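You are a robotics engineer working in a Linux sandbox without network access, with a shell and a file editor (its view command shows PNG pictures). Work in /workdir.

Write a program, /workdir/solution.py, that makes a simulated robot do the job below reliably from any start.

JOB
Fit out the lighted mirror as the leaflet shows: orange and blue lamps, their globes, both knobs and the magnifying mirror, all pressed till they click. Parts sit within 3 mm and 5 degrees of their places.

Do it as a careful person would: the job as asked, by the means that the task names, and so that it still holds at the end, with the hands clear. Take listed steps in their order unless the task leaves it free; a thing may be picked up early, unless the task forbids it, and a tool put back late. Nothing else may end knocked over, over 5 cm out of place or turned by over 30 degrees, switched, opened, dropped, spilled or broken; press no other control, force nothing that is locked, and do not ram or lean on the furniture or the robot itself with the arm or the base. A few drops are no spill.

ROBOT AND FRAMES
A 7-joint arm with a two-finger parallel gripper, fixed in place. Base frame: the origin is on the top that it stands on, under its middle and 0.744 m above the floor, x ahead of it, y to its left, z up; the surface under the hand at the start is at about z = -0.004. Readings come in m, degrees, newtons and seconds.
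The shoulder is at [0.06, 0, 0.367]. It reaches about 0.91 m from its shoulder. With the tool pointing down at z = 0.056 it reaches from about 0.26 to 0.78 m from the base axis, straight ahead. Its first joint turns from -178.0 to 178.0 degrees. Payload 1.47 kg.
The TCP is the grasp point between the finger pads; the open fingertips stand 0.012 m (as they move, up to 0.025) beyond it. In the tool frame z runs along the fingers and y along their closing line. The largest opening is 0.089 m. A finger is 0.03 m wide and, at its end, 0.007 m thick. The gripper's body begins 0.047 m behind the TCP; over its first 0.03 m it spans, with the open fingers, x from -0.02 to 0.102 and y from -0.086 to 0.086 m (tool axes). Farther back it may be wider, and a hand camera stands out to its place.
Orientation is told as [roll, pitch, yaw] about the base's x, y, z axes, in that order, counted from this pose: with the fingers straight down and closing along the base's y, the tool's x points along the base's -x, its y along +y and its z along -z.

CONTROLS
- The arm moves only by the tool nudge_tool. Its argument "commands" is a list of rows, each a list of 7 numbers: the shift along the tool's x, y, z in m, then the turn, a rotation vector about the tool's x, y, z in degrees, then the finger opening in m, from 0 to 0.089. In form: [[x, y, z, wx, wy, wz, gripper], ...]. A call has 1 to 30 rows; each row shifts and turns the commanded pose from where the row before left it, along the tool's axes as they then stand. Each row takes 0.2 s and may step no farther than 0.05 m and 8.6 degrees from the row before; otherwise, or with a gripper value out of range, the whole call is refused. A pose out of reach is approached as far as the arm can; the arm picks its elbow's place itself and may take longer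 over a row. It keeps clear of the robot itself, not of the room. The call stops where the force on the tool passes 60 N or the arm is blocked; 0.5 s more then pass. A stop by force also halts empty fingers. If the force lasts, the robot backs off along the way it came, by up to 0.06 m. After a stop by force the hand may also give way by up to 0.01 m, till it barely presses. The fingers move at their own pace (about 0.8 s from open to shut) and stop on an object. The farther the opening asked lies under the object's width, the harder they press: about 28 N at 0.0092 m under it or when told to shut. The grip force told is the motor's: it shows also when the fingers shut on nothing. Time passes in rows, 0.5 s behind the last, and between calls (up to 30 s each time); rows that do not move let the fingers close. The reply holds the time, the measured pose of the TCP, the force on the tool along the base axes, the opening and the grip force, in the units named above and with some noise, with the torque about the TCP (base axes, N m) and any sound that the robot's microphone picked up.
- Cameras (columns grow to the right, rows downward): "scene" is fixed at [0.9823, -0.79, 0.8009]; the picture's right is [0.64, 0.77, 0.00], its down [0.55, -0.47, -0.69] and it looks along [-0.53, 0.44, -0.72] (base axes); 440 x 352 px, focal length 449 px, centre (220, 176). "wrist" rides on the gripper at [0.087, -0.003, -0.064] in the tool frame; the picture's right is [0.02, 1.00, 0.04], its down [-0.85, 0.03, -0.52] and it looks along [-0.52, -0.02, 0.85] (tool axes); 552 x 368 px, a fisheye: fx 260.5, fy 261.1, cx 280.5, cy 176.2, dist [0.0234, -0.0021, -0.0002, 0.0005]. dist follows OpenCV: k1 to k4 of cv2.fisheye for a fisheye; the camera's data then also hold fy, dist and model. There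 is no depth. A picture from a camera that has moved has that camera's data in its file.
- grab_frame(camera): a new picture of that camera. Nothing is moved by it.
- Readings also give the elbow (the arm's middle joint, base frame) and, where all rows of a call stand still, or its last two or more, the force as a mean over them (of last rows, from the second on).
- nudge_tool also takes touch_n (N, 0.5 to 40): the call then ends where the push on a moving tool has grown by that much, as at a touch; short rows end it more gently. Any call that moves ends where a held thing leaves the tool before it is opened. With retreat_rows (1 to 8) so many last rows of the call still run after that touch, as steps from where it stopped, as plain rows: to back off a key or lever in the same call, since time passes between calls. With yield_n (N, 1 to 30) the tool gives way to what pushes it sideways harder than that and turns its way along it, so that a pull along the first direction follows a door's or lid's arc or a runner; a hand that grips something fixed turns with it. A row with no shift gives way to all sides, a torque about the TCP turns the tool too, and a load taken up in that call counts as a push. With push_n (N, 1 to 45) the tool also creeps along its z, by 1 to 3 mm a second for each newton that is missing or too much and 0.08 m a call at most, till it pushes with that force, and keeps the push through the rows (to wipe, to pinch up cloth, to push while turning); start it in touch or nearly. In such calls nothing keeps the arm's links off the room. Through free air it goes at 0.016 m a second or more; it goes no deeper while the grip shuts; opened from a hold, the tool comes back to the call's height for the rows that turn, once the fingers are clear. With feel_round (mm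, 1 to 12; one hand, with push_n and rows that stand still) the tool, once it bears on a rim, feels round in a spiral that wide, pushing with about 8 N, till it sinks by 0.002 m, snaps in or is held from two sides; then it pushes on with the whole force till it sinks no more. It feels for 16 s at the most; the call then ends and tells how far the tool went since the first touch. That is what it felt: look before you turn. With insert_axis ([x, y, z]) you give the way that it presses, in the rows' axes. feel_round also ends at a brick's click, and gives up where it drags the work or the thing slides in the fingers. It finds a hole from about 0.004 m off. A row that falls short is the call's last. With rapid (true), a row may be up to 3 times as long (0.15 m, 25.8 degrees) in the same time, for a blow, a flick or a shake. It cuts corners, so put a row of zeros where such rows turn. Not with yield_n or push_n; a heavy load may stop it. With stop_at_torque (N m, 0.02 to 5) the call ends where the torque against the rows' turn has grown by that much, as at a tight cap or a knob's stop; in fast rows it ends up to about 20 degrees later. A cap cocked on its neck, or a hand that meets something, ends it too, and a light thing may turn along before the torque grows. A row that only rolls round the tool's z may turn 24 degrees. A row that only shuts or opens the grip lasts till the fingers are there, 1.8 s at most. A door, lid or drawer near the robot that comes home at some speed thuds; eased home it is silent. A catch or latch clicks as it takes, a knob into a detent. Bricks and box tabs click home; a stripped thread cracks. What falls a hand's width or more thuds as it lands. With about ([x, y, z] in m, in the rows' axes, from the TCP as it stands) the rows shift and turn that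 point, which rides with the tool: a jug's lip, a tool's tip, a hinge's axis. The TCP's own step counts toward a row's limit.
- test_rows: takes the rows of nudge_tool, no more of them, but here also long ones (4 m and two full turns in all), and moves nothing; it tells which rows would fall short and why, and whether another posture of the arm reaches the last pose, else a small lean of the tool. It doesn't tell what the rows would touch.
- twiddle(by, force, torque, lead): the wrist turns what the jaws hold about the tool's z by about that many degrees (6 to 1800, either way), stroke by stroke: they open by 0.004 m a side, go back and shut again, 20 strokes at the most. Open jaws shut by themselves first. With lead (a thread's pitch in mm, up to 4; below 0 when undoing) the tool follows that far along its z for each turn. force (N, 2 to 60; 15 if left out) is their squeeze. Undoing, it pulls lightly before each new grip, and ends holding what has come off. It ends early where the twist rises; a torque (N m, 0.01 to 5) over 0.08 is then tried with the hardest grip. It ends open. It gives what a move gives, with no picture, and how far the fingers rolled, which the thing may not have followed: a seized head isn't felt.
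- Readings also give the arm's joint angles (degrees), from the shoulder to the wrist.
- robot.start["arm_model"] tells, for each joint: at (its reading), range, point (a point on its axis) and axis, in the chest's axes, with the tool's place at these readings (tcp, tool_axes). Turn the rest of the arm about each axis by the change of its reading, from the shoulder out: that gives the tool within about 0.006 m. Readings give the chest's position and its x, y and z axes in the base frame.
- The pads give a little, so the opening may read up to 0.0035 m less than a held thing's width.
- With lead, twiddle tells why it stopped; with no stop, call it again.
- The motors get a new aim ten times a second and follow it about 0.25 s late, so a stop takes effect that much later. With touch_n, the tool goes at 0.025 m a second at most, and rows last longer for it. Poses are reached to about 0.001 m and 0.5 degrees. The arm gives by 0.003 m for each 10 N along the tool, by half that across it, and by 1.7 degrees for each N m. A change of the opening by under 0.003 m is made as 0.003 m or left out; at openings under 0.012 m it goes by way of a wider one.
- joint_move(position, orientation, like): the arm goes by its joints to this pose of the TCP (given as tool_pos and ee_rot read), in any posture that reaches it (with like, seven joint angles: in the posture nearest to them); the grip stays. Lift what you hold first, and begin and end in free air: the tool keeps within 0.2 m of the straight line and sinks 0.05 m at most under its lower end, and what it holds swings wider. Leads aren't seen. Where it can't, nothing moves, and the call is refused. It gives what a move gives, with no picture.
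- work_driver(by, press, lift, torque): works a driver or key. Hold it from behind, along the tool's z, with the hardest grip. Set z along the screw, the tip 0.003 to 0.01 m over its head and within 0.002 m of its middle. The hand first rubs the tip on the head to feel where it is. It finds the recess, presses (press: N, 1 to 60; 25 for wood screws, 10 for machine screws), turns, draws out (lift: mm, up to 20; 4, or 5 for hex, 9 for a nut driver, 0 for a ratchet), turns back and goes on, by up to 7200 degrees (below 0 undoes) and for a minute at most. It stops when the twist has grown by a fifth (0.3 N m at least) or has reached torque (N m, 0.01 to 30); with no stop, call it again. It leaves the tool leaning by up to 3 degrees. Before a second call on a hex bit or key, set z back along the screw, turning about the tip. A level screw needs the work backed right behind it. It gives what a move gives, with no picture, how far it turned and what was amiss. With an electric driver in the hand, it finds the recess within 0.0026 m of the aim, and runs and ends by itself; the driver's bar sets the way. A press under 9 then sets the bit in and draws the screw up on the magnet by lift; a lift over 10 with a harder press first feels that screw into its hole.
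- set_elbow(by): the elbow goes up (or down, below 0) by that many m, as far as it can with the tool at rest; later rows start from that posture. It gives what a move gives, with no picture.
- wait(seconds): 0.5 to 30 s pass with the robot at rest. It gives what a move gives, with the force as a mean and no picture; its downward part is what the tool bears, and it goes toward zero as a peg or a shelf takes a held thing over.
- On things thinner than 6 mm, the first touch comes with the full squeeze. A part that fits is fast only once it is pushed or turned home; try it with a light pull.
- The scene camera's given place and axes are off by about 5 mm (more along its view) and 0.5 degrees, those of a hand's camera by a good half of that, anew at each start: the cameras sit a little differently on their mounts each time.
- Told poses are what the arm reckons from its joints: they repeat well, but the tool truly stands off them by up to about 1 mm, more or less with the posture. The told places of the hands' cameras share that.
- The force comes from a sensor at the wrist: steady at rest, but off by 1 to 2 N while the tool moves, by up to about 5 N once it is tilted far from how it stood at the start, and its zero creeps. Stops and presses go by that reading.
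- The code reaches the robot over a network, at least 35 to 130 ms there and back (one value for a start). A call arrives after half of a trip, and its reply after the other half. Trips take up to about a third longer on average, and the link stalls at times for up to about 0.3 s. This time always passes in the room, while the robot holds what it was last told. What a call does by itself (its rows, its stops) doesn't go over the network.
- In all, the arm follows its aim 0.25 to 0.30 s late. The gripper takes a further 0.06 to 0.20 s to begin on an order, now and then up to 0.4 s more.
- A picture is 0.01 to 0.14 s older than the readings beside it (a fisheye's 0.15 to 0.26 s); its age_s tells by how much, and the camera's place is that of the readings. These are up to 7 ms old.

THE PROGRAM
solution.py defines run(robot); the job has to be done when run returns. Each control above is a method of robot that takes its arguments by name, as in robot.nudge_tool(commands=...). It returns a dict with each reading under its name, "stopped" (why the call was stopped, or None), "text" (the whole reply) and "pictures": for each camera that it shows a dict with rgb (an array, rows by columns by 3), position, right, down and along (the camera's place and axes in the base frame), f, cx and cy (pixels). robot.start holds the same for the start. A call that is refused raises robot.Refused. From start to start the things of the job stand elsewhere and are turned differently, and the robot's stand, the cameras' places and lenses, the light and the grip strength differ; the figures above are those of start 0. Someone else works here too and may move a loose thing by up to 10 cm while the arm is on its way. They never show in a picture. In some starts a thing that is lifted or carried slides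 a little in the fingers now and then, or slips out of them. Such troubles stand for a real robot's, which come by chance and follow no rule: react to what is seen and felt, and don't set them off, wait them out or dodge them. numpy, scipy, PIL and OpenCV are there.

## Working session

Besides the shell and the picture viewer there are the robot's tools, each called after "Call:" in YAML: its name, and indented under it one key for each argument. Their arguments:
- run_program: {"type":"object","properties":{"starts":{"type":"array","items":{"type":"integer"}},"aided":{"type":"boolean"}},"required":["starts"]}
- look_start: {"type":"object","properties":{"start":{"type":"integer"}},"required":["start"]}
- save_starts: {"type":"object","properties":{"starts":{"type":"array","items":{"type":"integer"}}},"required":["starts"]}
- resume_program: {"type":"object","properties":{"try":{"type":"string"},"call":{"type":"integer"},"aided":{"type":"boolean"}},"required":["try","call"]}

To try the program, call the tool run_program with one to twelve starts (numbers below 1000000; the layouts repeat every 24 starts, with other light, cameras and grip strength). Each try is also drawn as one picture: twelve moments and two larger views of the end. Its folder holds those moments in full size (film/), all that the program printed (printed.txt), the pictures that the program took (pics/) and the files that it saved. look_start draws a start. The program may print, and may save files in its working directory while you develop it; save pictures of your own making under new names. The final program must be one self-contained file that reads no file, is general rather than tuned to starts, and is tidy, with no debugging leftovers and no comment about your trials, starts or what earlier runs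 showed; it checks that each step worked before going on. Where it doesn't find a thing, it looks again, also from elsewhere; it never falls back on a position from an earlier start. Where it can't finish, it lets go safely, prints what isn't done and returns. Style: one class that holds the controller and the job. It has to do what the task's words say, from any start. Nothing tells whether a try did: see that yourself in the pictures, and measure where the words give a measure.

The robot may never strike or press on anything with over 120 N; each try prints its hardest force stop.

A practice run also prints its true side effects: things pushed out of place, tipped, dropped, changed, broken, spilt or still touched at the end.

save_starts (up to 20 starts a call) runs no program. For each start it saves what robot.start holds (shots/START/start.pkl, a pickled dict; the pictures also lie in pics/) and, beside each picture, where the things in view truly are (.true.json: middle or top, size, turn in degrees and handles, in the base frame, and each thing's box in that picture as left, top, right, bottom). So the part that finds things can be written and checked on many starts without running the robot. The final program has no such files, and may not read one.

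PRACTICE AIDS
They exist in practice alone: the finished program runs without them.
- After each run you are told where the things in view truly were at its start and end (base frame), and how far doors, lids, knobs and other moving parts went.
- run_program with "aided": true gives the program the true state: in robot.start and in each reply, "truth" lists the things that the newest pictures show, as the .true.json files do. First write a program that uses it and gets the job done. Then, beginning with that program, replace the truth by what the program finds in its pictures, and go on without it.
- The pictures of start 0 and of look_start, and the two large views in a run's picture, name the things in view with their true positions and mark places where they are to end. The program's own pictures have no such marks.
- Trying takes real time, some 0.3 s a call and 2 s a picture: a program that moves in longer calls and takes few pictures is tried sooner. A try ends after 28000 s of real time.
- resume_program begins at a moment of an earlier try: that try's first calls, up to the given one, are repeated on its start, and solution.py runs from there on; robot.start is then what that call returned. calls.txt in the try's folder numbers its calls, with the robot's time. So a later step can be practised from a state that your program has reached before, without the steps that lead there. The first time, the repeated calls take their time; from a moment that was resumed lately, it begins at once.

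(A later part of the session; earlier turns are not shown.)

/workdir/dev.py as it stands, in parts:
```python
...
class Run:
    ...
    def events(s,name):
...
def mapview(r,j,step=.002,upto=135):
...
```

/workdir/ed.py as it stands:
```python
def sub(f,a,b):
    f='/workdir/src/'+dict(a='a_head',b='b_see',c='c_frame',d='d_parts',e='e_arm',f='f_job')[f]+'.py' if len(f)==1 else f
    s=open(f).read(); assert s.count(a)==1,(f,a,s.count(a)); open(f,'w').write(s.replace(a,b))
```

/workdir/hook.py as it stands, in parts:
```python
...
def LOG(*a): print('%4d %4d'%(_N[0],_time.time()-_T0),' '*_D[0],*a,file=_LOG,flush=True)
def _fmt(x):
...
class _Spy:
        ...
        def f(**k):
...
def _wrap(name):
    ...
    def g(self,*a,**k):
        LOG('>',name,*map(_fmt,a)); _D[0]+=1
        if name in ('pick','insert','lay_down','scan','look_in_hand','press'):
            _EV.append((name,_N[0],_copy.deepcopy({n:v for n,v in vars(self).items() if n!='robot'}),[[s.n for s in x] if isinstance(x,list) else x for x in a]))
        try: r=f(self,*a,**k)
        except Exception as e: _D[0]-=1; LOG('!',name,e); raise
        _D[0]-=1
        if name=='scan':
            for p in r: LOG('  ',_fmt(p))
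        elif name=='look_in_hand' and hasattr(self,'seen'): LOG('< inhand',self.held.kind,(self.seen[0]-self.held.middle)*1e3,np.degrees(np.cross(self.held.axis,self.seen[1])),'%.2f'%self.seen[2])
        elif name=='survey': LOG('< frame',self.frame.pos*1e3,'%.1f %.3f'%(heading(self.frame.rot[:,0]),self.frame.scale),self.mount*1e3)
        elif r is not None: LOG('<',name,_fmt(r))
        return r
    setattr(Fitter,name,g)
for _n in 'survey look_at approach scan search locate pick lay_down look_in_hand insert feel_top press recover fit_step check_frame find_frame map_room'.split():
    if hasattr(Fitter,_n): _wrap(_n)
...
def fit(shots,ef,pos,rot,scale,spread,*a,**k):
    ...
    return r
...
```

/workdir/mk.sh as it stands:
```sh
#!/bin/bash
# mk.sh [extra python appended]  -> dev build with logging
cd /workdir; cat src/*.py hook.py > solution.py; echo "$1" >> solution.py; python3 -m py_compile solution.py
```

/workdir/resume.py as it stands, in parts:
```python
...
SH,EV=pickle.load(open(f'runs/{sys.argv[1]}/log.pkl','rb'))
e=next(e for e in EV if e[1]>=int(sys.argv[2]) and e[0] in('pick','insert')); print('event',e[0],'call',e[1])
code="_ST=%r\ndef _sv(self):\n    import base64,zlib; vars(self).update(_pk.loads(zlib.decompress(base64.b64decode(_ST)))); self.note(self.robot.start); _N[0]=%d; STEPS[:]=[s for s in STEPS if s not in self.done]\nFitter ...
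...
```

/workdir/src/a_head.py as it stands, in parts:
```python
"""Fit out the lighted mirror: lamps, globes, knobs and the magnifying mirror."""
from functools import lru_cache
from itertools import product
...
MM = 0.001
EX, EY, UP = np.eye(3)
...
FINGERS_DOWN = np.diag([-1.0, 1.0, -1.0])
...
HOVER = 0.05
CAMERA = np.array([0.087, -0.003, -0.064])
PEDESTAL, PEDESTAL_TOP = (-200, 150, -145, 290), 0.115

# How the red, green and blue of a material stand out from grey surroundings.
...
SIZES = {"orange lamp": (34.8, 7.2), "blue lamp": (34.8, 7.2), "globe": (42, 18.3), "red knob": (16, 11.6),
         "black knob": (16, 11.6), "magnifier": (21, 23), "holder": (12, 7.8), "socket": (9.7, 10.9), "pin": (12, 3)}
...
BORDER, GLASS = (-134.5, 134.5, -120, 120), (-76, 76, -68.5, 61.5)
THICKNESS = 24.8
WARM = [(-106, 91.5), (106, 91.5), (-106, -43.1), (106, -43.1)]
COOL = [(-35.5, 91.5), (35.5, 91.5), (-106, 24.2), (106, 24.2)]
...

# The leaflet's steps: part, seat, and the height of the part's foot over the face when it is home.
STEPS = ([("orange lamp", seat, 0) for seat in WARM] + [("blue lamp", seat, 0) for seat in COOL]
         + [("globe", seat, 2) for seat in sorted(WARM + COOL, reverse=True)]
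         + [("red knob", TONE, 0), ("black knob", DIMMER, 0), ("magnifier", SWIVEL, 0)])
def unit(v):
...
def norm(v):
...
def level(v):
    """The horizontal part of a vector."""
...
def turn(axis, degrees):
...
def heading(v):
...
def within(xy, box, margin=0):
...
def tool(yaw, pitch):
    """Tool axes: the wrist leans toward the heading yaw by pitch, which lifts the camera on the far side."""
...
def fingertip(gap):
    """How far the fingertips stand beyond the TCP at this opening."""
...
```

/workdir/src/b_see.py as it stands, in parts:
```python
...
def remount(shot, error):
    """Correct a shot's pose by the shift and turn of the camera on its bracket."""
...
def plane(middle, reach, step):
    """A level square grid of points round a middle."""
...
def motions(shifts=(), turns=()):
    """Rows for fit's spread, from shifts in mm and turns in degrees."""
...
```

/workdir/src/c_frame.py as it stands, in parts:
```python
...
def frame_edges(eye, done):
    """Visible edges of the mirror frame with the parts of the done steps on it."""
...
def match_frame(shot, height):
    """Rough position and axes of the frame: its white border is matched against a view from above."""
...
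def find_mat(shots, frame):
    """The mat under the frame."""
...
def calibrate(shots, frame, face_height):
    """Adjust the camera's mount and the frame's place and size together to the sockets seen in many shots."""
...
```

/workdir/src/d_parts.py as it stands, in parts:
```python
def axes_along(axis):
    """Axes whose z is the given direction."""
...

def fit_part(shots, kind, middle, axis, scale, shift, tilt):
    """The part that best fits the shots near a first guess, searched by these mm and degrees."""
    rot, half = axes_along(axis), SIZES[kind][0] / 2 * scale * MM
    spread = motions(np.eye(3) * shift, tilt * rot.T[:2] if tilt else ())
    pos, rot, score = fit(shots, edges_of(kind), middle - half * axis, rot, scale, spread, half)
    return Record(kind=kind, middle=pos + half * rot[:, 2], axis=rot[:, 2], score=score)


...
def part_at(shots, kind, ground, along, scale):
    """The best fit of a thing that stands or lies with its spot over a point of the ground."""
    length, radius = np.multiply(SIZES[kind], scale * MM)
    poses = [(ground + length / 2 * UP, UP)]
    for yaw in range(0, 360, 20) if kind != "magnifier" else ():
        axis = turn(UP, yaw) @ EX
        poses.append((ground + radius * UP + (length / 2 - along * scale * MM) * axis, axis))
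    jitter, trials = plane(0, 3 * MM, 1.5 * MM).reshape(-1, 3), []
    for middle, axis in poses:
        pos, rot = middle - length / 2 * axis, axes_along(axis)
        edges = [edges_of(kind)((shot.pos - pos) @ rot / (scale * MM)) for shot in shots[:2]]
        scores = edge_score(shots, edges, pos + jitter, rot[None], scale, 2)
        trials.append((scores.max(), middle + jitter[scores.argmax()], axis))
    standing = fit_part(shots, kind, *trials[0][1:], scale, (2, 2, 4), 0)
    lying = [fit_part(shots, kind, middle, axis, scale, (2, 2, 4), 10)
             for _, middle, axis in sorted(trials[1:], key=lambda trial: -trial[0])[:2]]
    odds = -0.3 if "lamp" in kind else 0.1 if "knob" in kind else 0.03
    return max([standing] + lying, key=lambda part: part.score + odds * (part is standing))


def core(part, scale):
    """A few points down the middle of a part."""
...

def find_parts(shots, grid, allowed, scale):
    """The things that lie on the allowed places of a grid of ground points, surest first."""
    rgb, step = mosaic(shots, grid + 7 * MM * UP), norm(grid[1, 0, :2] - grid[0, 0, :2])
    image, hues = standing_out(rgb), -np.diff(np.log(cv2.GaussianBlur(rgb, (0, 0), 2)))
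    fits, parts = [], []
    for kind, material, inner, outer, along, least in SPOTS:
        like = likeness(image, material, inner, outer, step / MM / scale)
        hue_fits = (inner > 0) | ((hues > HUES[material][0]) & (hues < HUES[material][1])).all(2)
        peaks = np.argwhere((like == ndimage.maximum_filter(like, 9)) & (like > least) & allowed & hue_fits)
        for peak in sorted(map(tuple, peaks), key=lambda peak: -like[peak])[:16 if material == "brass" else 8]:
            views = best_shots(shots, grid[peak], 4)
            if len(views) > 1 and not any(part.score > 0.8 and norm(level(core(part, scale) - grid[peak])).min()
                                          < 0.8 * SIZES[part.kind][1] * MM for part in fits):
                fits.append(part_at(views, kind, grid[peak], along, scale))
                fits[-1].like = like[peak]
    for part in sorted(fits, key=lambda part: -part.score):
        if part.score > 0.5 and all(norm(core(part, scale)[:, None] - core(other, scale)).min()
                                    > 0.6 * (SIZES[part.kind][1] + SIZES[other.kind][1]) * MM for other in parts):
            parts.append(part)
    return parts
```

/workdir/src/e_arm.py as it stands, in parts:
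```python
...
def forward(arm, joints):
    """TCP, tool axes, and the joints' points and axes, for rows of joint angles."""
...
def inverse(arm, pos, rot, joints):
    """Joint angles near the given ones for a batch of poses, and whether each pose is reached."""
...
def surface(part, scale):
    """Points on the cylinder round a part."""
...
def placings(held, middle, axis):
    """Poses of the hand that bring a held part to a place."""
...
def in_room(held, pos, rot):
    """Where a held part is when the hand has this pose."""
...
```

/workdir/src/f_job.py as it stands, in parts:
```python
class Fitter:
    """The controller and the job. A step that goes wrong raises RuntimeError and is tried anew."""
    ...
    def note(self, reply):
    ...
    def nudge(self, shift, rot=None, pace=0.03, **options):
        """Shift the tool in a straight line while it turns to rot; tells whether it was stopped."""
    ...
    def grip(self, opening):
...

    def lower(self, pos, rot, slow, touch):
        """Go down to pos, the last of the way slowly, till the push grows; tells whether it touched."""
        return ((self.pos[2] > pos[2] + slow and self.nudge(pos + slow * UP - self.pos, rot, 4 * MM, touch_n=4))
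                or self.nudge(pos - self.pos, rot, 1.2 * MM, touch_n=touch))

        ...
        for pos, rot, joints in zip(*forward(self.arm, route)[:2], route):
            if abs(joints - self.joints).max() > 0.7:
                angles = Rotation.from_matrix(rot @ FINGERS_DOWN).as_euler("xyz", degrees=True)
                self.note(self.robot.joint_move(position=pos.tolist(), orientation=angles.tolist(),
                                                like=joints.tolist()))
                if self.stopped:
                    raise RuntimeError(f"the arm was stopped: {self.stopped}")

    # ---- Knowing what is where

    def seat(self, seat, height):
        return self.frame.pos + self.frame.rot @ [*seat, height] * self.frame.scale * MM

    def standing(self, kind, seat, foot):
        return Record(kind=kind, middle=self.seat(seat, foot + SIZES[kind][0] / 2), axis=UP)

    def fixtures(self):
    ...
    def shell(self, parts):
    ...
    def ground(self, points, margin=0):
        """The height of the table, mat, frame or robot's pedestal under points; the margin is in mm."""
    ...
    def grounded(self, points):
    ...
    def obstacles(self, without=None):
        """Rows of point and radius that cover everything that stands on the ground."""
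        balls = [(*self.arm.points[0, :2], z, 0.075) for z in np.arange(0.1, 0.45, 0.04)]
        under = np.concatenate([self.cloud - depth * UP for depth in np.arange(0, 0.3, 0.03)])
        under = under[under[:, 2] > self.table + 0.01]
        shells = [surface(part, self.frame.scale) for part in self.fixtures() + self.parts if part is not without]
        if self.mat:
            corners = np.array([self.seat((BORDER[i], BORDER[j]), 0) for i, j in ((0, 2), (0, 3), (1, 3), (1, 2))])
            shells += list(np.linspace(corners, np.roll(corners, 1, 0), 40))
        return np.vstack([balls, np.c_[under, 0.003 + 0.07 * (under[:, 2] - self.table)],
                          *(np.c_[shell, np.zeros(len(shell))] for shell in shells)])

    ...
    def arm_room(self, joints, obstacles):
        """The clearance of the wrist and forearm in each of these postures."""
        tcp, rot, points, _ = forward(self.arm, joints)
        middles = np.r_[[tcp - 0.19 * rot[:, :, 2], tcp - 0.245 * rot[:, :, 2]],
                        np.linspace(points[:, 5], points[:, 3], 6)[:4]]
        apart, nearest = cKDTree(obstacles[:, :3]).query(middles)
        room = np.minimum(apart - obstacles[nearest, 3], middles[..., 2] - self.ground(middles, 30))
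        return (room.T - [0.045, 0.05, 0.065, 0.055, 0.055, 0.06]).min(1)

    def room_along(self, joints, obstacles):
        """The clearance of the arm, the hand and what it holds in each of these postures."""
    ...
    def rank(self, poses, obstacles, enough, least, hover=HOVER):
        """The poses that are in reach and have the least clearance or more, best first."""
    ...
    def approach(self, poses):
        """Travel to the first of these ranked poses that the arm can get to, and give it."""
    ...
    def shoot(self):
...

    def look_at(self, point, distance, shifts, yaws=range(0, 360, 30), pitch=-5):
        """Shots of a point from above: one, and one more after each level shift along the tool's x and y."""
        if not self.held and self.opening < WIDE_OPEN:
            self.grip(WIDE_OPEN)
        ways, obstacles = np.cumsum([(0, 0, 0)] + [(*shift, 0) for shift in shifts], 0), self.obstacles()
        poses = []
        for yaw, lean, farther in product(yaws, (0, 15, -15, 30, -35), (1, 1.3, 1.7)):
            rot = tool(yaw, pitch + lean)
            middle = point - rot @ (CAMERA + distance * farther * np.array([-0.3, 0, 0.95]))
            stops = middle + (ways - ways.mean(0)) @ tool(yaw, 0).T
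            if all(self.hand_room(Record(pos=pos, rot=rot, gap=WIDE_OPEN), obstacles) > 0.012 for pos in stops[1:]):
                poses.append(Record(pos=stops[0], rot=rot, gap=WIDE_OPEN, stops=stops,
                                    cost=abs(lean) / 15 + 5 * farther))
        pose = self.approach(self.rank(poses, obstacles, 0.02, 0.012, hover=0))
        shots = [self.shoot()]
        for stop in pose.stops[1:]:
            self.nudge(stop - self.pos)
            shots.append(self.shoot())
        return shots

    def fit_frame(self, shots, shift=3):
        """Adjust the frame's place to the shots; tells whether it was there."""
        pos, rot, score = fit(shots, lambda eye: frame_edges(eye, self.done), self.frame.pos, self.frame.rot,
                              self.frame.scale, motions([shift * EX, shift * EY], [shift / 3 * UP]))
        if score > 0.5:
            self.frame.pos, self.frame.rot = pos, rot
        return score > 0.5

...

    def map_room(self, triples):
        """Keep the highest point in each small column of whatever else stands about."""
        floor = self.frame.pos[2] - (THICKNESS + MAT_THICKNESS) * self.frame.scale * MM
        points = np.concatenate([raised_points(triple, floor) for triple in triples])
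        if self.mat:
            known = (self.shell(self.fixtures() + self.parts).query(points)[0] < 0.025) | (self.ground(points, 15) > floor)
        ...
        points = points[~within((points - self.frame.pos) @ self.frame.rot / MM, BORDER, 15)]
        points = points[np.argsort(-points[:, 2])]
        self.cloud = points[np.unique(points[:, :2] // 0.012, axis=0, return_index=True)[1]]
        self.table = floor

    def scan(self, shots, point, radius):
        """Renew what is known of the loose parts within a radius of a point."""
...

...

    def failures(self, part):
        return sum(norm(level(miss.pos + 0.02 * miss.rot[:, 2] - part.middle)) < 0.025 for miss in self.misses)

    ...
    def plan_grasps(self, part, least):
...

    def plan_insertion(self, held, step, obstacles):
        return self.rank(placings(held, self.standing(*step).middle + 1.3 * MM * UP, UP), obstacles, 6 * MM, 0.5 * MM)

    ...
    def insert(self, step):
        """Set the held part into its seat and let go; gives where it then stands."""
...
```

```bash
cd /workdir && cp -r src src_v1
python3 - <<'E'
from ed import sub
sub('a','''PEDESTAL, PEDESTAL_TOP = (-200, 150, -145, 290), 0.115
''','''PEDESTAL, PEDESTAL_TOP, POST = (-200, 150, -145, 290), 0.115, (-0.145, 0.18)
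''')
sub('a','from functools import lru_cache','from contextlib import suppress\nfrom functools import lru_cache')
s=open('src/f_job.py').read()
def part(a,b): i=s.index(a); return s[i:s.index(b,i)] if b else s[i:]
sub('f',part('    def lower(','    # ---- Knowing'),'''    def lower(self, pos, rot, slow):
        """Go down to pos, the last of the way slowly, till the tool touches something; tells whether it did."""
        return (self.nudge(pos + slow * UP - self.pos, rot, 4 * MM, touch_n=4)
                or self.nudge(pos - self.pos, rot, MM, touch_n=3))

    def travel(self, goal):
        """Go to a planned pose's hover by the lowest clear way."""
        obstacles, routes = self.obstacles(), []
        seeds = np.linspace(self.joints, goal.joints, int(abs(goal.joints - self.joints).max() / 50) + 2)
        arc, rots = forward(self.arm, seeds)[:2]
        for lift, way in product((0, 0.02, 0.04, 0.07, 0.12, 0.2, 0.3), (np.linspace(arc[0], arc[-1], len(arc)), arc)):
            raised = np.maximum(way, [-9, -9, min(arc[0, 2], arc[-1, 2]) + lift])
            stops = inverse(self.arm, raised, rots, seeds)[0].clip(seeds - 50, seeds + 50)
            route = np.vstack([self.joints, stops, goal.joints])
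            path = np.concatenate(np.linspace(route[:-1], route[1:], 16, axis=1))
            room = self.room_along(path, obstacles)
            needed = np.minimum(*(room[end] - 2 * MM + abs(path - path[end]).max(1) * MM / 2 for end in (0, -1)))
            routes.append(((room - needed.clip(max=12 * MM)).min(), room.min() - needed.min(), lift, route))
            if routes[-1][0] >= 0:
                break
        _, spare, _, route = max(routes, key=lambda option: option[0] - option[2] / 50)
        if spare < -8 * MM:
            raise RuntimeError("no way is clear")
        for pos, rot, joints in zip(*forward(self.arm, route)[:2], route):
            if norm(pos - self.pos) > 2 * MM or abs(joints - self.joints).max() > 3:
                angles = Rotation.from_matrix(rot @ FINGERS_DOWN).as_euler("xyz", degrees=True)
                self.note(self.robot.joint_move(position=pos.tolist(), orientation=angles.tolist(),
                                                like=joints.tolist()))
                if self.stopped:
                    raise RuntimeError(f"the arm was stopped: {self.stopped}")

''')
sub('f','''        balls = [(*self.arm.points[0, :2], z, 0.075) for z in np.arange(0.1, 0.45, 0.04)]
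''','''        balls = [(*self.arm.points[0, :2], z, 0.075) for z in np.arange(0.1, 0.45, 0.04)]
        balls += [(*POST, z, 0.07) for z in np.arange(0.1, 0.8, 0.04)]
''')
sub('f','''                        np.linspace(points[:, 5], points[:, 3], 6)[:4]]''','''                        np.linspace(points[:, 5], points[:, 3], 6)]''')
sub('f','[0.045, 0.05, 0.065, 0.055, 0.055, 0.06]','[0.045, 0.05, 0.065, 0.055, 0.055, 0.06, 0.06, 0.07]')
sub('f','yaws=range(0, 360, 30), pitch=-5)','yaws=range(0, 360, 30), pitch=-15)')
sub('f','(0, 15, -15, 30, -35), (1, 1.3, 1.7)','(0, 15, -15, 35, -30), (1, 1.3, 1.7)')
sub('f',part('    def fit_frame(','    def map_room'),'''    def fit_frame(self, shots, pos, rot, shift=6):
        """The frame as the shots show it near a guess, or None."""
        pos, rot, score = fit(shots, lambda eye: frame_edges(eye, self.done), pos, rot, self.frame.scale,
                              motions([shift * EX, shift * EY], [shift / 3 * UP]))
        return Record(pos=pos, rot=rot, scale=self.frame.scale) if score > 0.55 else None

    def check_frame(self):
        """Measure the frame's place anew, from farther off first if it has moved."""
        for distance in (0.28, 0.4, 0.28, 0.55, 0.28):
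            shots = self.look_at(self.frame.pos, distance, [])
            seen = (self.fit_frame(shots, self.frame.pos, self.frame.rot)
                    or self.fit_frame(shots, *match_frame(shots[0], self.frame.pos[2])))
            self.frame = seen or self.frame
            if seen and distance < 0.3:
                return
        raise RuntimeError("the mirror frame isn't to be seen")

''')
sub('f',part('        if self.mat:\n            known','        points = points[np.argsort'),'''        points = points[~within(points / MM, PEDESTAL, 15)]
        points = points[~within((points - self.frame.pos) @ self.frame.rot / MM, BORDER, 15)]
        if self.mat:
            known = self.shell(self.fixtures() + self.parts).query(points)[0] < 0.025
            points = points[points[:, 2] > floor + np.where(known | (self.ground(points, 15) > floor), 0.06, 0.015)]
''')
sub('f',part('    def scan(','    def failures'),'''    def at_rest(self, part):
        """Whether a part lies loose on the ground; if it lies flat, it is given that very height and tilt."""
        scale, fixtures = self.frame.scale, self.fixtures()
        shell, (length, radius) = surface(part, scale), np.multiply(SIZES[part.kind], scale * MM)
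        if (not -7 * MM < (shell[:, 2] - self.ground(shell, -4)).min() < 12 * MM
                or any(overlap(part, fixture, scale) for fixture in fixtures)):
            return False
        rest = self.grounded(part.middle) + (length / 2 if abs(part.axis[2]) > 0.99 else radius) * UP
        may_lean = np.ptp(self.ground(shell, 2)) > 0 or self.shell(fixtures).query(shell)[0].min() < 3 * MM
        if norm(rest - part.middle) < 4.5 * MM and not (0.12 if may_lean else 0.3) < abs(part.axis[2]) < 0.99:
            part.middle = rest
            if "lamp" in part.kind and abs(part.axis[2]) < 0.3:
                part.axis = unit(level(part.axis))
        return True

    def scan(self, shots, point, radius):
        """Renew what is known of the loose parts within a radius of a point."""
        grid = self.grounded(plane(point, radius + 0.03, 1.5 * MM))
        taken = [part.middle for part in self.fixtures()] + list(self.cloud[self.cloud[:, 2] > self.table + 0.065])
        apart = cKDTree(level(np.array(taken))).query(level(grid), distance_upper_bound=0.01)[0]
        allowed = (norm(level(grid - point)) < radius) & (apart > 5 * MM) & (grid[..., 2] < PEDESTAL_TOP)
        found = find_parts(shots, grid, allowed, self.frame.scale, self.at_rest)
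        self.parts = found + [part for part in self.parts if norm(level(part.middle - point)) > radius / 2
                              and not any(overlap(part, new, self.frame.scale) for new in found)]
        return found

    def wanted(self, kind):
        """The likeliest loose parts of a kind, at most as many as are still to be fitted."""
        count = sum(step[0] == kind for step in STEPS if step not in self.done)
        return sorted((part for part in self.parts if part.kind == kind), key=lambda part: -part.score)[:count]

    def survey(self):
        """Find the frame and the things round it, calibrate the camera, and take stock of the parts."""
        self.nudge(max(0, 0.42 - self.pos[2]) * UP)
        pos, rot = match_frame(self.look_at(np.array([0.42, -0.15, 0]), 0.55, [], [160, 130, 190])[0], 0.03)
        self.frame = Record(pos=pos, rot=rot, scale=1)
        triples = [self.look_at(self.seat(spot, 0), 0.52, [(0, 0.045), (0.045, -0.045)], pitch=-5)
                   for spot in ((250, 200), (0, 300), (-300, 200))]
        self.map_room(triples)
        shots = [triple[0] for triple in triples]
        for yaw, pitch in ((180, 20), (290, 5), (180, -10), (70, 35)):
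            shots += self.look_at(pos, 0.27, [], heading(pos) + yaw + np.array([0, -20, 20, -50, 50]), pitch)
        self.frame.pos, self.frame.rot, _ = fit(shots[3:], lambda eye: frame_edges(eye, []), pos, rot, 1,
                                                motions(5 * np.eye(3), [2 * UP]))
        self.mount, self.frame = calibrate(shots, self.frame, self.feel_top(self.seat((0, 80), 0), 15 * MM))
        self.nudge(HOVER * UP)
        triples = [[remount(shot, self.mount) for shot in triple] for triple in triples]
        self.mat = find_mat([triple[0] for triple in triples], self.frame)
        self.map_room(triples)
        for spot in SWEEP[:10]:
            with suppress(RuntimeError):
                triples.append(self.look_at(self.seat(spot, -THICKNESS), 0.3, [(0, 0.04), (0.04, -0.04)]))
        self.scan(sum(triples[3:], []), self.seat((0, 50), 0), 0.55)
        self.map_room(triples)

    def locate(self, kind):
        """The next part of a kind, measured from close by, and the shots of it. The table is searched if need be."""
        spots = sorted([self.last_seen] + [self.seat(spot, 0) for spot in SWEEP], key=lambda p: norm(p - self.last_seen))
        checked = []
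        while spots:
            parts = [part for part in self.wanted(kind) if all(norm(part.middle - spot) > 0.01 for spot in checked)]
            spot = min(parts, key=self.failures).middle if parts else self.grounded(spots.pop(0))
            with suppress(RuntimeError):
                if not parts:
                    self.scan(self.look_at(spot, 0.26, AROUND), spot, 0.2)
                    continue
                checked.append(spot)
                shots = self.look_at(spot, 0.18, AROUND)
                for part in self.scan(shots, spot, 0.11):
                    if part.kind == kind and part.score > 0.65 and norm(part.middle - spot) < 0.01:
                        return part, shots
                if len(checked) == 1:
                    spots.insert(0, spot)
        raise RuntimeError(f"no {kind} is to be found")

''')
sub('a','''# The leaflet's steps''','''# Where the table is looked at, in the frame's axes, and the camera's shifts between the shots of one place.
SWEEP = ([(x, -110) for x in range(-360, 361, 180)] + [(x, 170) for x in range(360, -361, -180)]
         + [(-560, -110), (-560, 170), (-360, 400), (560, -110), (560, 170), (360, 400)])
AROUND = [(0, 0.11), (-0.07, -0.055)]

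# The leaflet's steps''')
sub('f',part('    def plan_insertion(',None),'''    def plan_insertion(self, held, step, obstacles, least):
        return self.rank(placings(held, self.standing(*step).middle + 1.3 * MM * UP, UP), obstacles, 6 * MM, least)

    def direct(self, poses, step):
        """The best of these grasps with which the part can go straight to its seat, as a list."""
        obstacles = self.obstacles()
        for pose in poses:
            if pose.held.axis[2] < -0.35 and pose.cost < 7 and self.plan_insertion(pose.held, step, obstacles, MM):
                return [pose]
        return []

    def take(self, pos, rot, held):
        """Go down to a part, pinch it and lift it. One that holds fast is left there; tells whether it came."""
        opening = self.opening
        self.lower(pos, rot, 6 * MM)
        if norm(self.pos - pos) > 3 * MM:
            raise RuntimeError("the fingers didn't get down to the part")
        weight = self.force[2]
        self.grip(0)
        if abs(self.gap - held.width) > 4 * MM:
            self.grip(opening)
            raise RuntimeError("the fingers didn't close on the part")
        self.held = held
        held.middle = held.middle + (pos - self.pos) @ self.rot * [1, 0, 1]
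        self.nudge(12 * MM * UP, pace=3 * MM)
        if self.force[2] < weight - 3:
            self.nudge(-11 * MM * UP, pace=2 * MM)
            self.release(opening)
            return False
        self.nudge((HOVER - 12 * MM) * UP, pace=0.015)
        return True

    def pick(self, step):
        """Take up a part for the step; tells whether it is held so that it can go straight to its seat."""
        part, shots = self.locate(step[0])
        self.last_seen = part.middle
        poses = self.plan_grasps(part, (1 - self.failures(part)) * MM)
        direct = self.direct(poses, step)
        self.misses.append((direct + poses + [Record(pos=part.middle, rot=np.eye(3))])[0])
        if not poses:
            raise RuntimeError("there is no room for the fingers")
        self.grip(self.misses[-1].gap)
        pose = self.approach(self.misses[-1:])
        shot, scale = self.shoot(), self.frame.scale
        across = axes_along(unit(part.middle - shot.pos)).T[:2]
        seen = fit_part([shot], part.kind, part.middle, part.axis, scale, 1.5 * across, 0)
        if seen.score < 0.35 or norm(seen.middle - part.middle) > 4 * MM:
            raise RuntimeError("the part isn't where it was")
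        seen = fit_part(shots + [shot], part.kind, part.middle, part.axis, scale, np.eye(3), 0)
        if not self.take(pose.pos + level(seen.middle - part.middle), pose.rot, pose.held):
            raise RuntimeError("the part doesn't come loose")
        self.misses.pop()
        self.parts = [other for other in self.parts if other is not part]
        return bool(direct)

    def release(self, gap):
        part, self.held = in_room(self.held, self.pos, self.rot), None
        self.last_seen = part.middle
        self.grip(gap)
        self.nudge(HOVER * UP, pace=0.015)
        return part

    def lay_down(self, step):
        """Put the held part on a free spot, turned so that it can be taken straight to its seat from there."""
        obstacles, kind = self.obstacles(), self.held.kind
        length, radius = np.multiply(SIZES[kind], self.frame.scale * MM)
        spots = self.grounded(plane(self.mat.pos, 0.4, 0.025).reshape(-1, 3))
        spots = spots[(self.ground(spots, 35) == self.mat.pos[2]) & (self.ground(spots, -30) == self.mat.pos[2])]
        free = cKDTree(obstacles[:, :2]).query(spots[:, :2])[0]
        merit = free.clip(0, 0.06) - 0.04 * norm(spots - self.pos) - 0.3 * (abs(norm(spots) - 0.53) - 0.12).clip(0)
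        rests = [] if "lamp" in kind else [(UP, 0), (UP, 7 * MM)]
        rests += [(turn(UP, yaw) @ EX, 0) for yaw in range(0, 360, 30)] + [(FINGERS_DOWN @ self.held.axis, 7 * MM)]
        choices = []
        for spot, (axis, drop) in product(spots[np.argsort(-merit)[:24:4]], rests):
            height = abs(axis[2]) * length / 2 + norm(level(axis)) * radius
            part = Record(kind=kind, middle=spot + height * UP, axis=axis)
            poses = self.rank(placings(self.held, part.middle + drop * UP, axis), obstacles, 4 * MM, MM)
            choices += poses[:1]
            if poses and self.direct([pose for pose in self.plan_grasps(part, 3 * MM) if pose.cost < 3.5], step):
                choices = poses[:1] + choices
                break
        pose = self.approach(choices)
        self.lower(pose.pos - 2 * MM * UP, pose.rot, 10 * MM)
        if self.pos[2] > pose.pos[2] + 8 * MM:
            self.cloud = np.vstack([self.cloud, self.grounded(self.pos) + 0.03 * UP])
            raise RuntimeError("something lies where the part was to be put down")
        self.parts.append(self.release(pose.gap))

    def hover_over(self, step):
        """Bring the held part over its seat, making sure that the frame is still there; gives the pose."""
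        pose = self.approach(self.plan_insertion(self.held, step, self.obstacles(), -MM))
        seen = self.fit_frame([self.shoot()], self.frame.pos, self.frame.rot, 2)
        if seen and norm(seen.pos - self.frame.pos) < 3 * MM:
            return pose
        self.check_frame()
        return self.approach(self.plan_insertion(self.held, step, self.obstacles(), -MM))

    def set_in(self, step):
        """Lower the held part into its seat, dabbing about for the hole; gives how far it then is from home."""
        (_, seat, foot), rot = step, self.hover_over(step).rot
        home = self.standing(*step).middle - rot @ self.held.middle
        rim = (SIZES["socket" if seat in WARM + COOL else "pin"][0] - foot) * self.frame.scale * MM
        places = plane(home, 4.5 * MM, 0.3 * MM).reshape(-1, 3)
        odds = np.exp(-norm(places - home) / (1.2 * MM))
        self.clicked = False
        for _ in range(24):
            aim = places[odds.argmax()]
            if not self.lower(aim + (rim - 2.5 * MM) * UP, rot, 7 * MM) or self.pos[2] < home[2] + rim - 1.5 * MM:
                self.nudge((home[2] - 4 * MM - self.pos[2]) * UP, pace=1.2 * MM, touch_n=10)
            proud = self.pos[2] - home[2]
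            if proud < 4.2 * MM or self.clicked:
                return proud
            odds *= 1 - 0.97 * np.exp(-(norm(level(places - self.pos)) / (0.9 * MM)) ** 4)
            self.nudge(max(2 * MM, rim + 3 * MM - proud) * UP)
        raise RuntimeError("the part doesn't go into its seat")

    def find_catch(self, steps):
        """Set the held part into that of these seats where its catch bears, which shows in its standing higher."""
        heights = {}
        while True:
            untried = [step for step in steps if step not in heights]
            known = not untried or np.ptp([*heights.values()] or 0) > 0.8 * MM
            step = max(heights, key=heights.get) if known else untried[0]
            if heights and step != [*heights][-1]:
                self.nudge(HOVER * UP, pace=0.008)
            if not heights or step != [*heights][-1]:
                heights[step] = self.set_in(step)
            if known:
                return step

    def feel_top(self, top, doubt):
        """Touch a point from above with the shut fingers; gives the height at which they touched."""
        self.grip(0)
        poses = [Record(pos=top - tool(yaw, 0) @ UP * fingertip(0), rot=tool(yaw, 0), gap=0, cost=0)
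                 for yaw in range(0, 360, 15)]
        pose = self.approach(self.rank(poses, self.obstacles(), 0.01, -0.01))
        if not self.lower(pose.pos - doubt * UP, pose.rot, 2 * doubt):
            raise RuntimeError("nothing is under the fingers")
        return self.pos[2] - fingertip(0)

    def press(self, step):
        """Press a part from above, ever harder, till it clicks; tells whether it did."""
        kind, seat, foot = step
        top = self.seat(seat, foot + SIZES[kind][0])
        if self.feel_top(top, 5 * MM) > top[2] + 5 * MM:
            self.nudge(0.03 * UP)
            return False
        zero, outward = self.force, unit(level(self.pos))
        for _ in range(16):
            push = self.force - zero
            if self.clicked or push[2] > 48:
                break
            sink = min(4 * MM, (54 - push[2]) / 2500)
            self.nudge(level(push) / 4000 - sink * (UP + outward / 2), pace=1.5 * MM)
        self.nudge((0.03 + max(0, push[2]) / 2000) * UP + outward * max(0, push[2]) / 4000)
        return self.clicked

    def fasten(self, steps):
        """Click the held part into one of these seats and give that step. Where it won't click, it comes out again."""
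        while steps:
            step = self.find_catch(steps)
            hold, held = Record(pos=self.pos, rot=self.rot, gap=self.held.width + 9 * MM, cost=0), self.held
            self.release(hold.gap)
            if self.press(step):
                return step
            self.grip(hold.gap)
            self.approach(self.rank([hold], self.obstacles(), 4 * MM, -0.01))
            if not self.take(hold.pos, hold.rot, held):
                return step
            steps = [other for other in steps if other != step]
        raise RuntimeError("the part doesn't click")

    def recover(self, step):
        """Get the hand empty and into free air after something went wrong."""
        for _ in range(3):
            with suppress(RuntimeError):
                self.nudge(max(0.01, self.frame.pos[2] + 0.1 - self.pos[2]) * UP, pace=0.015)
                if self.held:
                    self.lay_down(step)
                return

    def fit_next(self):
        """Fit the next part of the leaflet; a globe may go on any of the lamps."""
        steps = [step for step in STEPS if step not in self.done]
        kind = steps[0][0]
        steps = [step for step in steps if step[0] == "globe"] if kind == "globe" else steps[:1]
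        for _ in range(12):
            try:
                self.check_frame()
                if self.held or self.pick(steps[0]):
                    self.done.append(self.fasten(steps))
                    return
                self.lay_down(steps[0])
            except RuntimeError as trouble:
                print(f"Trouble with the {kind}: {trouble}.")
                self.recover(steps[0])
        raise RuntimeError(f"the {kind} couldn't be fitted")

    def run(self):
        try:
            self.survey()
            for _ in STEPS:
                self.fit_next()
            print("All parts are fitted.")
        except RuntimeError as trouble:
            print(f"Stopped: {trouble}. Not fitted: {', '.join(step[0] for step in STEPS if step not in self.done)}.")
        if self.held:
            with suppress(RuntimeError):
                self.lower(self.grounded(self.pos), None, 0.03)
                self.release(self.gap + 0.01)
        self.nudge(HOVER * UP)


def run(robot):
    Fitter(robot).run()
''')
sub('d','''def fit_part(shots, kind, middle, axis, scale, shift, tilt):
    """The part that best fits the shots near a first guess, searched by these mm and degrees."""''','''def fit_part(shots, kind, middle, axis, scale, shifts, tilt):
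    """The part that best fits the shots near a first guess, searched by these shifts in mm and this tilt."""''')
sub('d','motions(np.eye(3) * shift, tilt','motions(shifts, tilt')
sub('d','scale, (2, 2, 4), 0)','scale, np.diag([2, 2, 3]), 0)')
sub('d','scale, (2, 2, 4), 10)','scale, np.diag([2, 2, 3]), 10)')
sub('d','''def find_parts(shots, grid, allowed, scale):''','''def overlap(part, other, scale):
    """Whether two things would take up the same room."""
    apart = norm(core(part, scale)[:, None] - core(other, scale)).min()
    return apart < 0.6 * (SIZES[part.kind][1] + SIZES[other.kind][1]) * MM


def find_parts(shots, grid, allowed, scale, plausible):''')
sub('d','''        if part.score > 0.5 and all(norm(core(part, scale)[:, None] - core(other, scale)).min()
                                    > 0.6 * (SIZES[part.kind][1] + SIZES[other.kind][1]) * MM for other in parts):''','''        if part.score > 0.5 and plausible(part) and not any(overlap(part, other, scale) for other in parts):''')
E
python3 - <<'E'
import sys; sys.path.insert(0,'/workdir')
from ed import sub
h='/workdir/hook.py'
sub(h,"('pick','insert','lay_down','scan','look_in_hand','press')","('pick','fit_next','fasten','set_in','lay_down','scan','press')")
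sub(h,"'survey look_at approach scan search locate pick lay_down look_in_hand insert feel_top press recover fit_step check_frame find_frame map_room'","'survey look_at approach scan locate pick take lay_down hover_over set_in find_catch fasten feel_top press recover fit_next check_frame map_room'")
sub('/workdir/resume.py',"in('pick','insert')","in('fit_next','pick','fasten')")
E
cat > x3.py <<'E'
def _run(self):
    self.survey(); todo=list(self.parts); steps={s[0]:s for s in STEPS[::-1]}
    while todo:
        p=todo.pop(int(np.argmin([norm(q.middle-self.pos) for q in todo])))
        try:
            sh=self.look_at(p.middle,.18,AROUND); f=[q for q in self.scan(sh,p.middle,.05) if q.kind==p.kind and norm(q.middle-p.middle)<.01 and q.score>.65]
            if not f: print('gone',_fmt(p)); continue
            poses=self.plan_grasps(f[0],MM); d=self.direct(poses,steps[p.kind])
            if not d: print('indirect' if poses else 'NOGRASP',_fmt(f[0]))
            if poses:
                self.grip((d+poses)[0].gap); self.approach((d+poses)[:1]); q=f[0]; s=self.shoot()
                seen=fit_part([s],q.kind,q.middle,q.axis,self.frame.scale,1.5*axes_along(unit(q.middle-s.pos)).T[:2],0); LOG('precheck',q.kind,'%.2f'%seen.score,(seen.middle-q.middle)*1e3)
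        except RuntimeError as e: print('ERR',_fmt(p),e)
    print([sum(p.kind==k and p.score>.65 for p in self.parts) for k in steps])
Fitter.run=_run
E
./mk.sh "$(cat x3.py)"; time python3 ev.py survey 022_start1 022_start12
```

```text
rt1 126 MISS globe [ 352. -221.   27.] tilt 0 d114
rt1 126 FALSE magnifier [340.   7.  16.] az1.0 s0.94 l0.46
rt1 126 FALSE red knob [549. -96.  14.] az1.0 s0.93 l0.73
rt1 126 FALSE globe [ 500. -456.   27.] az1.0 s0.88 l0.42
rt1 126 FALSE red knob [421. 227.   5.] az1.0 s0.86 l0.58
rt1 126 FALSE black knob [ 353. -227.   14.] az-0.6 s0.77 l0.66
t12 127 MISS globe [ 276. -586.   23.] tilt 0 d172
t12 127 FALSE red knob [ 337. -198.    9.] az1.0 s0.95 l0.70
t12 127 FALSE black knob [454. -86.   9.] az1.0 s0.90 l0.57
t12 127 FALSE magnifier [ 302. -239.   12.] az1.0 s0.88 l0.46
t12 127 FALSE globe [ 183. -656.   15.] az1.0 s0.75 l0.62
t12 127 FALSE orange lamp [ 281. -591.   15.] az-0.8 s0.68 l0.62
blue lamp 8 mean [  0.04   0.74   0.21  -0.97 -10.6 ] sd [ 0.72  0.79  1.06  4.05 21.1 ] score [0.64 0.66 0.76] like [0.77 0.77 0.83]
globe 12 mean [ 0.1  -0.01 -0.11 -0.18  0.53] sd [0.82 0.22 0.29 0.59 1.76] score [0.76 0.76 0.8 ] like [0.23 0.27 0.41]
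orange lamp 8 mean [ 0.73  0.33  0.18 -1.   -2.24] sd [0.81 0.92 0.58 0.   5.53] score [0.79 0.8  0.83] like [0.6  0.65 0.77]
real	0m17.662s
user	0m32.700s
sys	0m0.620s
```

Call:
run_program:
  starts: [22,1,12,15]
  aided: true

```text
start 22: the program ran to its end; ended at 563 s after 448 calls; force stops 0; side effects: none; picture: runs/026_start22/film.png
truly, at the start (base frame, m): mirror frame middle [0.362, -0.31, 0.019], turned 92.0 degrees; warm lamp middle [0.51, -0.148, 0.006], turned 13.0 degrees; lamp globe middle [0.495, -0.584, 0.022], turned -165.0 degrees; cool lamp middle [0.449, 0.088, 0.0], turned 81.0 degrees; lamp globe middle [0.498, -0.51, 0.022], turned -122.0 degrees; warm lamp middle [0.285, -0.044, 0.008], turned 110.0 degrees; lamp globe middle [0.412, -0.743, 0.011], turned 49.0 degrees; cool lamp middle [0.197, -0.073, 0.008], turned 175.0 degrees; lamp globe middle [0.166, -0.631, 0.014], turned -176.0 degrees; cool lamp middle [0.43, -0.047, 0.008], turned 168.0 degrees; lamp globe middle [0.208, -0.377, 0.022], turned -12.0 degrees; warm lamp middle [0.313, 0.008, 0.0], turned 66.0 degrees; lamp globe middle [0.228, -0.584, 0.022], turned -34.0 degrees; cool lamp middle [0.334, -0.135, 0.008], turned -1.0 degrees; lamp globe middle [0.248, -0.704, 0.011], turned -8.0 degrees; warm lamp middle [0.193, 0.04, 0.0], turned 135.0 degrees
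truly, at the end (base frame, m): mirror frame middle [0.362, -0.31, 0.019], turned 92.0 degrees; warm lamp middle [0.51, -0.148, 0.006], turned 13.0 degrees; lamp globe middle [0.495, -0.584, 0.022], turned -165.0 degrees; cool lamp middle [0.449, 0.088, 0.0], turned 81.0 degrees; lamp globe middle [0.498, -0.51, 0.022], turned -122.0 degrees; warm lamp middle [0.285, -0.044, 0.008], turned 110.0 degrees; lamp globe middle [0.412, -0.743, 0.011], turned 49.0 degrees; cool lamp middle [0.197, -0.073, 0.008], turned 175.0 degrees; cool lamp middle [0.43, -0.047, 0.008], turned 168.0 degrees; lamp globe middle [0.208, -0.377, 0.022], turned -12.0 degrees; warm lamp middle [0.313, 0.008, 0.0], turned 66.0 degrees; cool lamp middle [0.334, -0.135, 0.008], turned -1.0 degrees; lamp globe middle [0.248, -0.704, 0.011], turned -8.0 degrees; warm lamp middle [0.193, 0.04, 0.0], turned 135.0 degrees; lamp globe middle [0.528, -0.67, 0.014], turned -142.0 degrees; dimmer knob middle [0.398, 0.022, 0.001], turned -47.0 degrees
indirect blue lamp@[197.  -72.7   8.5] ax[-21 -98   0] s0.83 l0.58
indirect blue lamp@[430.3 -46.8   8.5] ax[-34 -94   0] s0.83 l0.69
gone red knob@[273.  208.8   1.4] ax[  0   0 100] s0.89 l0.54
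gone red knob@[271.8 226.2   1.4] ax[  0   0 100] s0.83 l0.56
indirect orange lamp@[ 510.2 -149.     6.1] ax[ 80 -22 -56] s0.81 l0.86
indirect globe@[ 411.7 -747.5   11.5] ax[-72  68 -13] s0.78 l0.49
[np.int64(1), np.int64(1), np.int64(1), np.int64(7), np.int64(4), np.int64(4)]
calls 448 secs 717

start 1: the program ran to its end; ended at 536 s after 430 calls; force stops 0; side effects: none; picture: runs/026_start1/film.png
truly, at the start (base frame, m): mirror frame middle [0.509, -0.262, 0.024], turned 92.0 degrees; warm lamp middle [0.456, 0.036, 0.012], turned -125.0 degrees; lamp globe middle [0.645, -0.584, 0.027], turned -131.0 degrees; cool lamp middle [0.496, -0.041, 0.012], turned 95.0 degrees; lamp globe middle [0.638, -0.486, 0.027], turned -45.0 degrees; warm lamp middle [0.456, -0.089, 0.012], turned 173.0 degrees; lamp globe middle [0.373, -0.468, 0.027], turned 61.0 degrees; cool lamp middle [0.514, 0.116, 0.004], turned -3.0 degrees; lamp globe middle [0.42, -0.585, 0.027], turned -129.0 degrees; cool lamp middle [0.631, -0.008, 0.012], turned 128.0 degrees; lamp globe middle [0.351, -0.63, 0.019], turned -140.0 degrees; warm lamp middle [0.345, -0.08, 0.012], turned 83.0 degrees; lamp globe middle [0.352, -0.221, 0.027], turned 117.0 degrees; cool lamp middle [0.559, 0.065, 0.012], turned 36.0 degrees; lamp globe middle [0.35, -0.372, 0.027], turned 3.0 degrees; warm lamp middle [0.563, 0.023, 0.012], turned 42.0 degrees
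truly, at the end (base frame, m): mirror frame middle [0.509, -0.262, 0.024], turned 92.0 degrees; warm lamp middle [0.456, 0.036, 0.012], turned -125.0 degrees; lamp globe middle [0.645, -0.584, 0.027], turned -131.0 degrees; cool lamp middle [0.496, -0.041, 0.012], turned 96.0 degrees; lamp globe middle [0.638, -0.486, 0.027], turned -45.0 degrees; warm lamp middle [0.456, -0.089, 0.012], turned 173.0 degrees; lamp globe middle [0.373, -0.468, 0.027], turned 61.0 degrees; cool lamp middle [0.514, 0.116, 0.004], turned -3.0 degrees; lamp globe middle [0.461, -0.547, 0.027], turned -133.0 degrees; cool lamp middle [0.631, -0.008, 0.012], turned 128.0 degrees; lamp globe middle [0.351, -0.63, 0.019], turned -140.0 degrees; warm lamp middle [0.345, -0.08, 0.012], turned 83.0 degrees; lamp globe middle [0.352, -0.221, 0.027], turned 117.0 degrees; cool lamp middle [0.559, 0.065, 0.012], turned 36.0 degrees; lamp globe middle [0.35, -0.372, 0.027], turned 3.0 degrees; warm lamp middle [0.563, 0.023, 0.012], turned 42.0 degrees
indirect orange lamp@[562.6  23.9  12.7] ax[-61  79   0] s0.85 l0.67
gone red knob@[424.2 269.3  10.2] ax[  0   0 100] s0.50 l0.55
[np.int64(1), 0, np.int64(1), np.int64(7), np.int64(4), np.int64(4)]
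calls 430 secs 690

start 12: the program ran to its end; ended at 520 s after 436 calls; force stops 0; side effects: none; picture: runs/026_start12/film.png
truly, at the start (base frame, m): mirror frame middle [0.389, -0.436, 0.02], turned 79.0 degrees; warm lamp middle [0.533, -0.135, 0.009], turned 16.0 degrees; lamp globe middle [0.506, -0.674, 0.023], turned -122.0 degrees; cool lamp middle [0.393, -0.101, 0.009], turned 100.0 degrees; lamp globe middle [0.421, -0.636, 0.023], turned -5.0 degrees; warm lamp middle [0.26, -0.115, 0.009], turned 119.0 degrees; lamp globe middle [0.276, -0.586, 0.023], turned 133.0 degrees; cool lamp middle [0.522, -0.07, 0.006], turned 64.0 degrees; lamp globe middle [0.229, -0.398, 0.023], turned -88.0 degrees; cool lamp middle [0.309, -0.007, 0.001], turned 57.0 degrees; lamp globe middle [0.312, -0.734, 0.023], turned 135.0 degrees; warm lamp middle [0.349, -0.114, 0.009], turned 70.0 degrees; lamp globe middle [0.354, -0.646, 0.023], turned -166.0 degrees; cool lamp middle [0.269, -0.038, 0.001], turned -84.0 degrees; lamp globe middle [0.117, -0.734, 0.011], turned 123.0 degrees; warm lamp middle [0.486, -0.153, 0.009], turned 128.0 degrees
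truly, at the end (base frame, m): mirror frame middle [0.389, -0.436, 0.02], turned 79.0 degrees; warm lamp middle [0.533, -0.135, 0.009], turned 16.0 degrees; lamp globe middle [0.506, -0.674, 0.023], turned -122.0 degrees; cool lamp middle [0.393, -0.101, 0.009], turned 100.0 degrees; lamp globe middle [0.421, -0.636, 0.023], turned -5.0 degrees; warm lamp middle [0.26, -0.115, 0.009], turned 119.0 degrees; lamp globe middle [0.276, -0.586, 0.023], turned 133.0 degrees; cool lamp middle [0.522, -0.07, 0.006], turned 64.0 degrees; lamp globe middle [0.229, -0.398, 0.023], turned -88.0 degrees; cool lamp middle [0.309, -0.007, 0.001], turned 57.0 degrees; lamp globe middle [0.312, -0.734, 0.023], turned 135.0 degrees; warm lamp middle [0.349, -0.114, 0.009], turned 70.0 degrees; lamp globe middle [0.354, -0.646, 0.023], turned -166.0 degrees; cool lamp middle [0.269, -0.038, 0.001], turned -84.0 degrees; lamp globe middle [0.117, -0.734, 0.011], turned 123.0 degrees; warm lamp middle [0.486, -0.153, 0.009], turned 128.0 degrees
gone globe@[ 115.4 -734.8   12.1] ax[78 63  0] s0.83 l0.38
gone blue lamp@[ 246.  -878.9   12.7] ax[48 75 46] s0.53 l0.62
gone black knob@[ 262.5 -924.7    1.6] ax[  0   0 100] s0.61 l0.47
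ERR blue lamp@[  93.6 -882.4    9.1] ax[21 98  2] s0.56 l0.63 no clear pose is in reach
indirect blue lamp@[521.9 -69.    6. ] ax[ -1  90 -44] s0.72 l0.86
indirect blue lamp@[269.  -37.6   0.7] ax[-100   -7    0] s0.75 l0.89
[np.int64(1), 0, np.int64(1), np.int64(6), np.int64(4), np.int64(4)]
calls 436 secs 682

start 15: the program ran to its end; ended at 546 s after 456 calls; force stops 0; side effects: none; picture: runs/026_start15/film.png
truly, at the start (base frame, m): mirror frame middle [0.564, 0.017, 0.022], turned 135.0 degrees; warm lamp middle [0.332, 0.361, 0.004], turned -15.0 degrees; lamp globe middle [0.84, -0.113, 0.025], turned -67.0 degrees; cool lamp middle [0.285, 0.293, 0.004], turned 7.0 degrees; lamp globe middle [0.76, -0.042, 0.025], turned 1.0 degrees; warm lamp middle [0.196, 0.148, 0.004], turned -19.0 degrees; lamp globe middle [0.701, -0.267, 0.025], turned -87.0 degrees; cool lamp middle [0.301, 0.218, 0.011], turned 59.0 degrees; lamp globe middle [0.568, -0.214, 0.025], turned -44.0 degrees; cool lamp middle [0.416, 0.394, 0.004], turned -32.0 degrees; lamp globe middle [0.762, -0.205, 0.025], turned 175.0 degrees; warm lamp middle [0.443, 0.26, 0.011], turned -174.0 degrees; lamp globe middle [0.725, -0.152, 0.025], turned -11.0 degrees; cool lamp middle [0.477, 0.186, 0.011], turned 106.0 degrees; lamp globe middle [0.647, -0.256, 0.025], turned -83.0 degrees; warm lamp middle [0.533, 0.236, 0.011], turned -53.0 degrees
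truly, at the end (base frame, m): mirror frame middle [0.565, 0.017, 0.022], turned 135.0 degrees; warm lamp middle [0.332, 0.361, 0.004], turned -15.0 degrees; lamp globe middle [0.84, -0.113, 0.025], turned -67.0 degrees; cool lamp middle [0.285, 0.293, 0.004], turned 7.0 degrees; lamp globe middle [0.76, -0.042, 0.025], turned 1.0 degrees; warm lamp middle [0.196, 0.148, 0.004], turned -19.0 degrees; lamp globe middle [0.701, -0.267, 0.025], turned -87.0 degrees; cool lamp middle [0.301, 0.218, 0.011], turned 59.0 degrees; lamp globe middle [0.568, -0.214, 0.025], turned -44.0 degrees; cool lamp middle [0.416, 0.394, 0.004], turned -32.0 degrees; lamp globe middle [0.762, -0.205, 0.025], turned 175.0 degrees; warm lamp middle [0.443, 0.26, 0.011], turned -174.0 degrees; lamp globe middle [0.725, -0.152, 0.025], turned -11.0 degrees; cool lamp middle [0.477, 0.186, 0.011], turned 106.0 degrees; lamp globe middle [0.647, -0.256, 0.025], turned -83.0 degrees; warm lamp middle [0.533, 0.236, 0.011], turned -53.0 degrees
gone blue lamp@[ 794.8 -366.6    9.9] ax[-68 -17  71] s0.63 l0.57
indirect orange lamp@[440.8 259.4  11.5] ax[-18  98   0] s0.86 l0.68
gone red knob@[197.8 328.6   4.4] ax[  0   0 100] s0.83 l0.61
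indirect orange lamp@[194.8 147.4   3.6] ax[-29 -96   0] s0.73 l0.87
[np.int64(1), np.int64(1), np.int64(1), np.int64(7), np.int64(4), np.int64(4)]
calls 456 secs 707
```

```bash
cd /workdir && python3 ev.py survey 026_start1 026_start12 026_start15 026_start22 | grep -v "magnifier"; cat > t18.py <<'E'
from dev import *
ims=[]
for n in sys.argv[1:]:
    r=Run(n); ev=list(r.events('scan')); ims.append(mapview(r,ev[1][1],.0018,ev[0][0]+1))
cv2.imwrite('v/a.png',np.vstack([np.hstack(ims[i:i+2]) for i in range(0,len(ims),2)]))
E
python3 t18.py 026_start1 026_start12 026_start15 026_start22
```

```text
rt1 153 POSE blue lamp [496. -41.  12.] true tilt 91 got 74 d225
rt1 153 MISS globe [ 351. -630.   19.] tilt 0 d381
rt1 153 FALSE red knob [549. -98.  14.] az1.0 s0.95 l0.71
rt1 153 FALSE globe [ 500. -456.   27.] az1.0 s0.90 l0.54
rt1 153 FALSE red knob [424. 269.  10.] az1.0 s0.50 l0.55
t12 157 MISS globe [ 276. -586.   23.] tilt 0 d172
t12 157 MISS globe [ 354. -646.   23.] tilt 0 d220
t12 157 FALSE red knob [ 336. -198.   10.] az1.0 s0.95 l0.63
t12 157 FALSE globe [ 181. -657.   15.] az1.0 s0.78 l0.59
t12 157 FALSE black knob [ 262. -925.    2.] az1.0 s0.61 l0.47
t12 157 FALSE blue lamp [  94. -882.    9.] az0.0 s0.56 l0.63
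t12 157 FALSE blue lamp [ 246. -879.   13.] az0.5 s0.53 l0.62
t15 154 FALSE red knob [186. 243.   4.] az1.0 s0.95 l0.75
t15 154 FALSE black knob [277. 143.  12.] az1.0 s0.95 l0.69
t15 154 FALSE red knob [198. 329.   4.] az1.0 s0.83 l0.61
t15 154 FALSE blue lamp [ 795. -367.   10.] az0.7 s0.63 l0.57
t22 153 MISS globe [ 248. -704.   11.] tilt 92 d398
t22 153 FALSE black knob [398.  22.   1.] az1.0 s0.95 l0.54
t22 153 FALSE red knob [483. -27.   9.] az1.0 s0.95 l0.70
t22 153 FALSE red knob [273. 209.   1.] az1.0 s0.89 l0.54
t22 153 FALSE globe [ 532. -671.   10.] az1.0 s0.86 l0.55
t22 153 FALSE red knob [272. 226.   1.] az1.0 s0.83 l0.56
blue lamp 16 mean [-0.18  0.17  0.27 -1.53 -6.2 ] sd [ 0.77  0.68  0.48  5.2  16.01] score [0.61 0.75 0.83] like [0.67 0.7  0.79]
globe 24 mean [ 0.41  0.07 -0.09 -0.2  -0.06] sd [1.08 0.88 1.06 0.67 1.92] score [0.78 0.8  0.85] like [0.26 0.33 0.47]
orange lamp 16 mean [0.01 0.12 0.39 0.17 6.74] sd [ 1.14  0.45  0.66  3.11 17.19] score [0.78 0.82 0.85] like [0.62 0.67 0.75]
```

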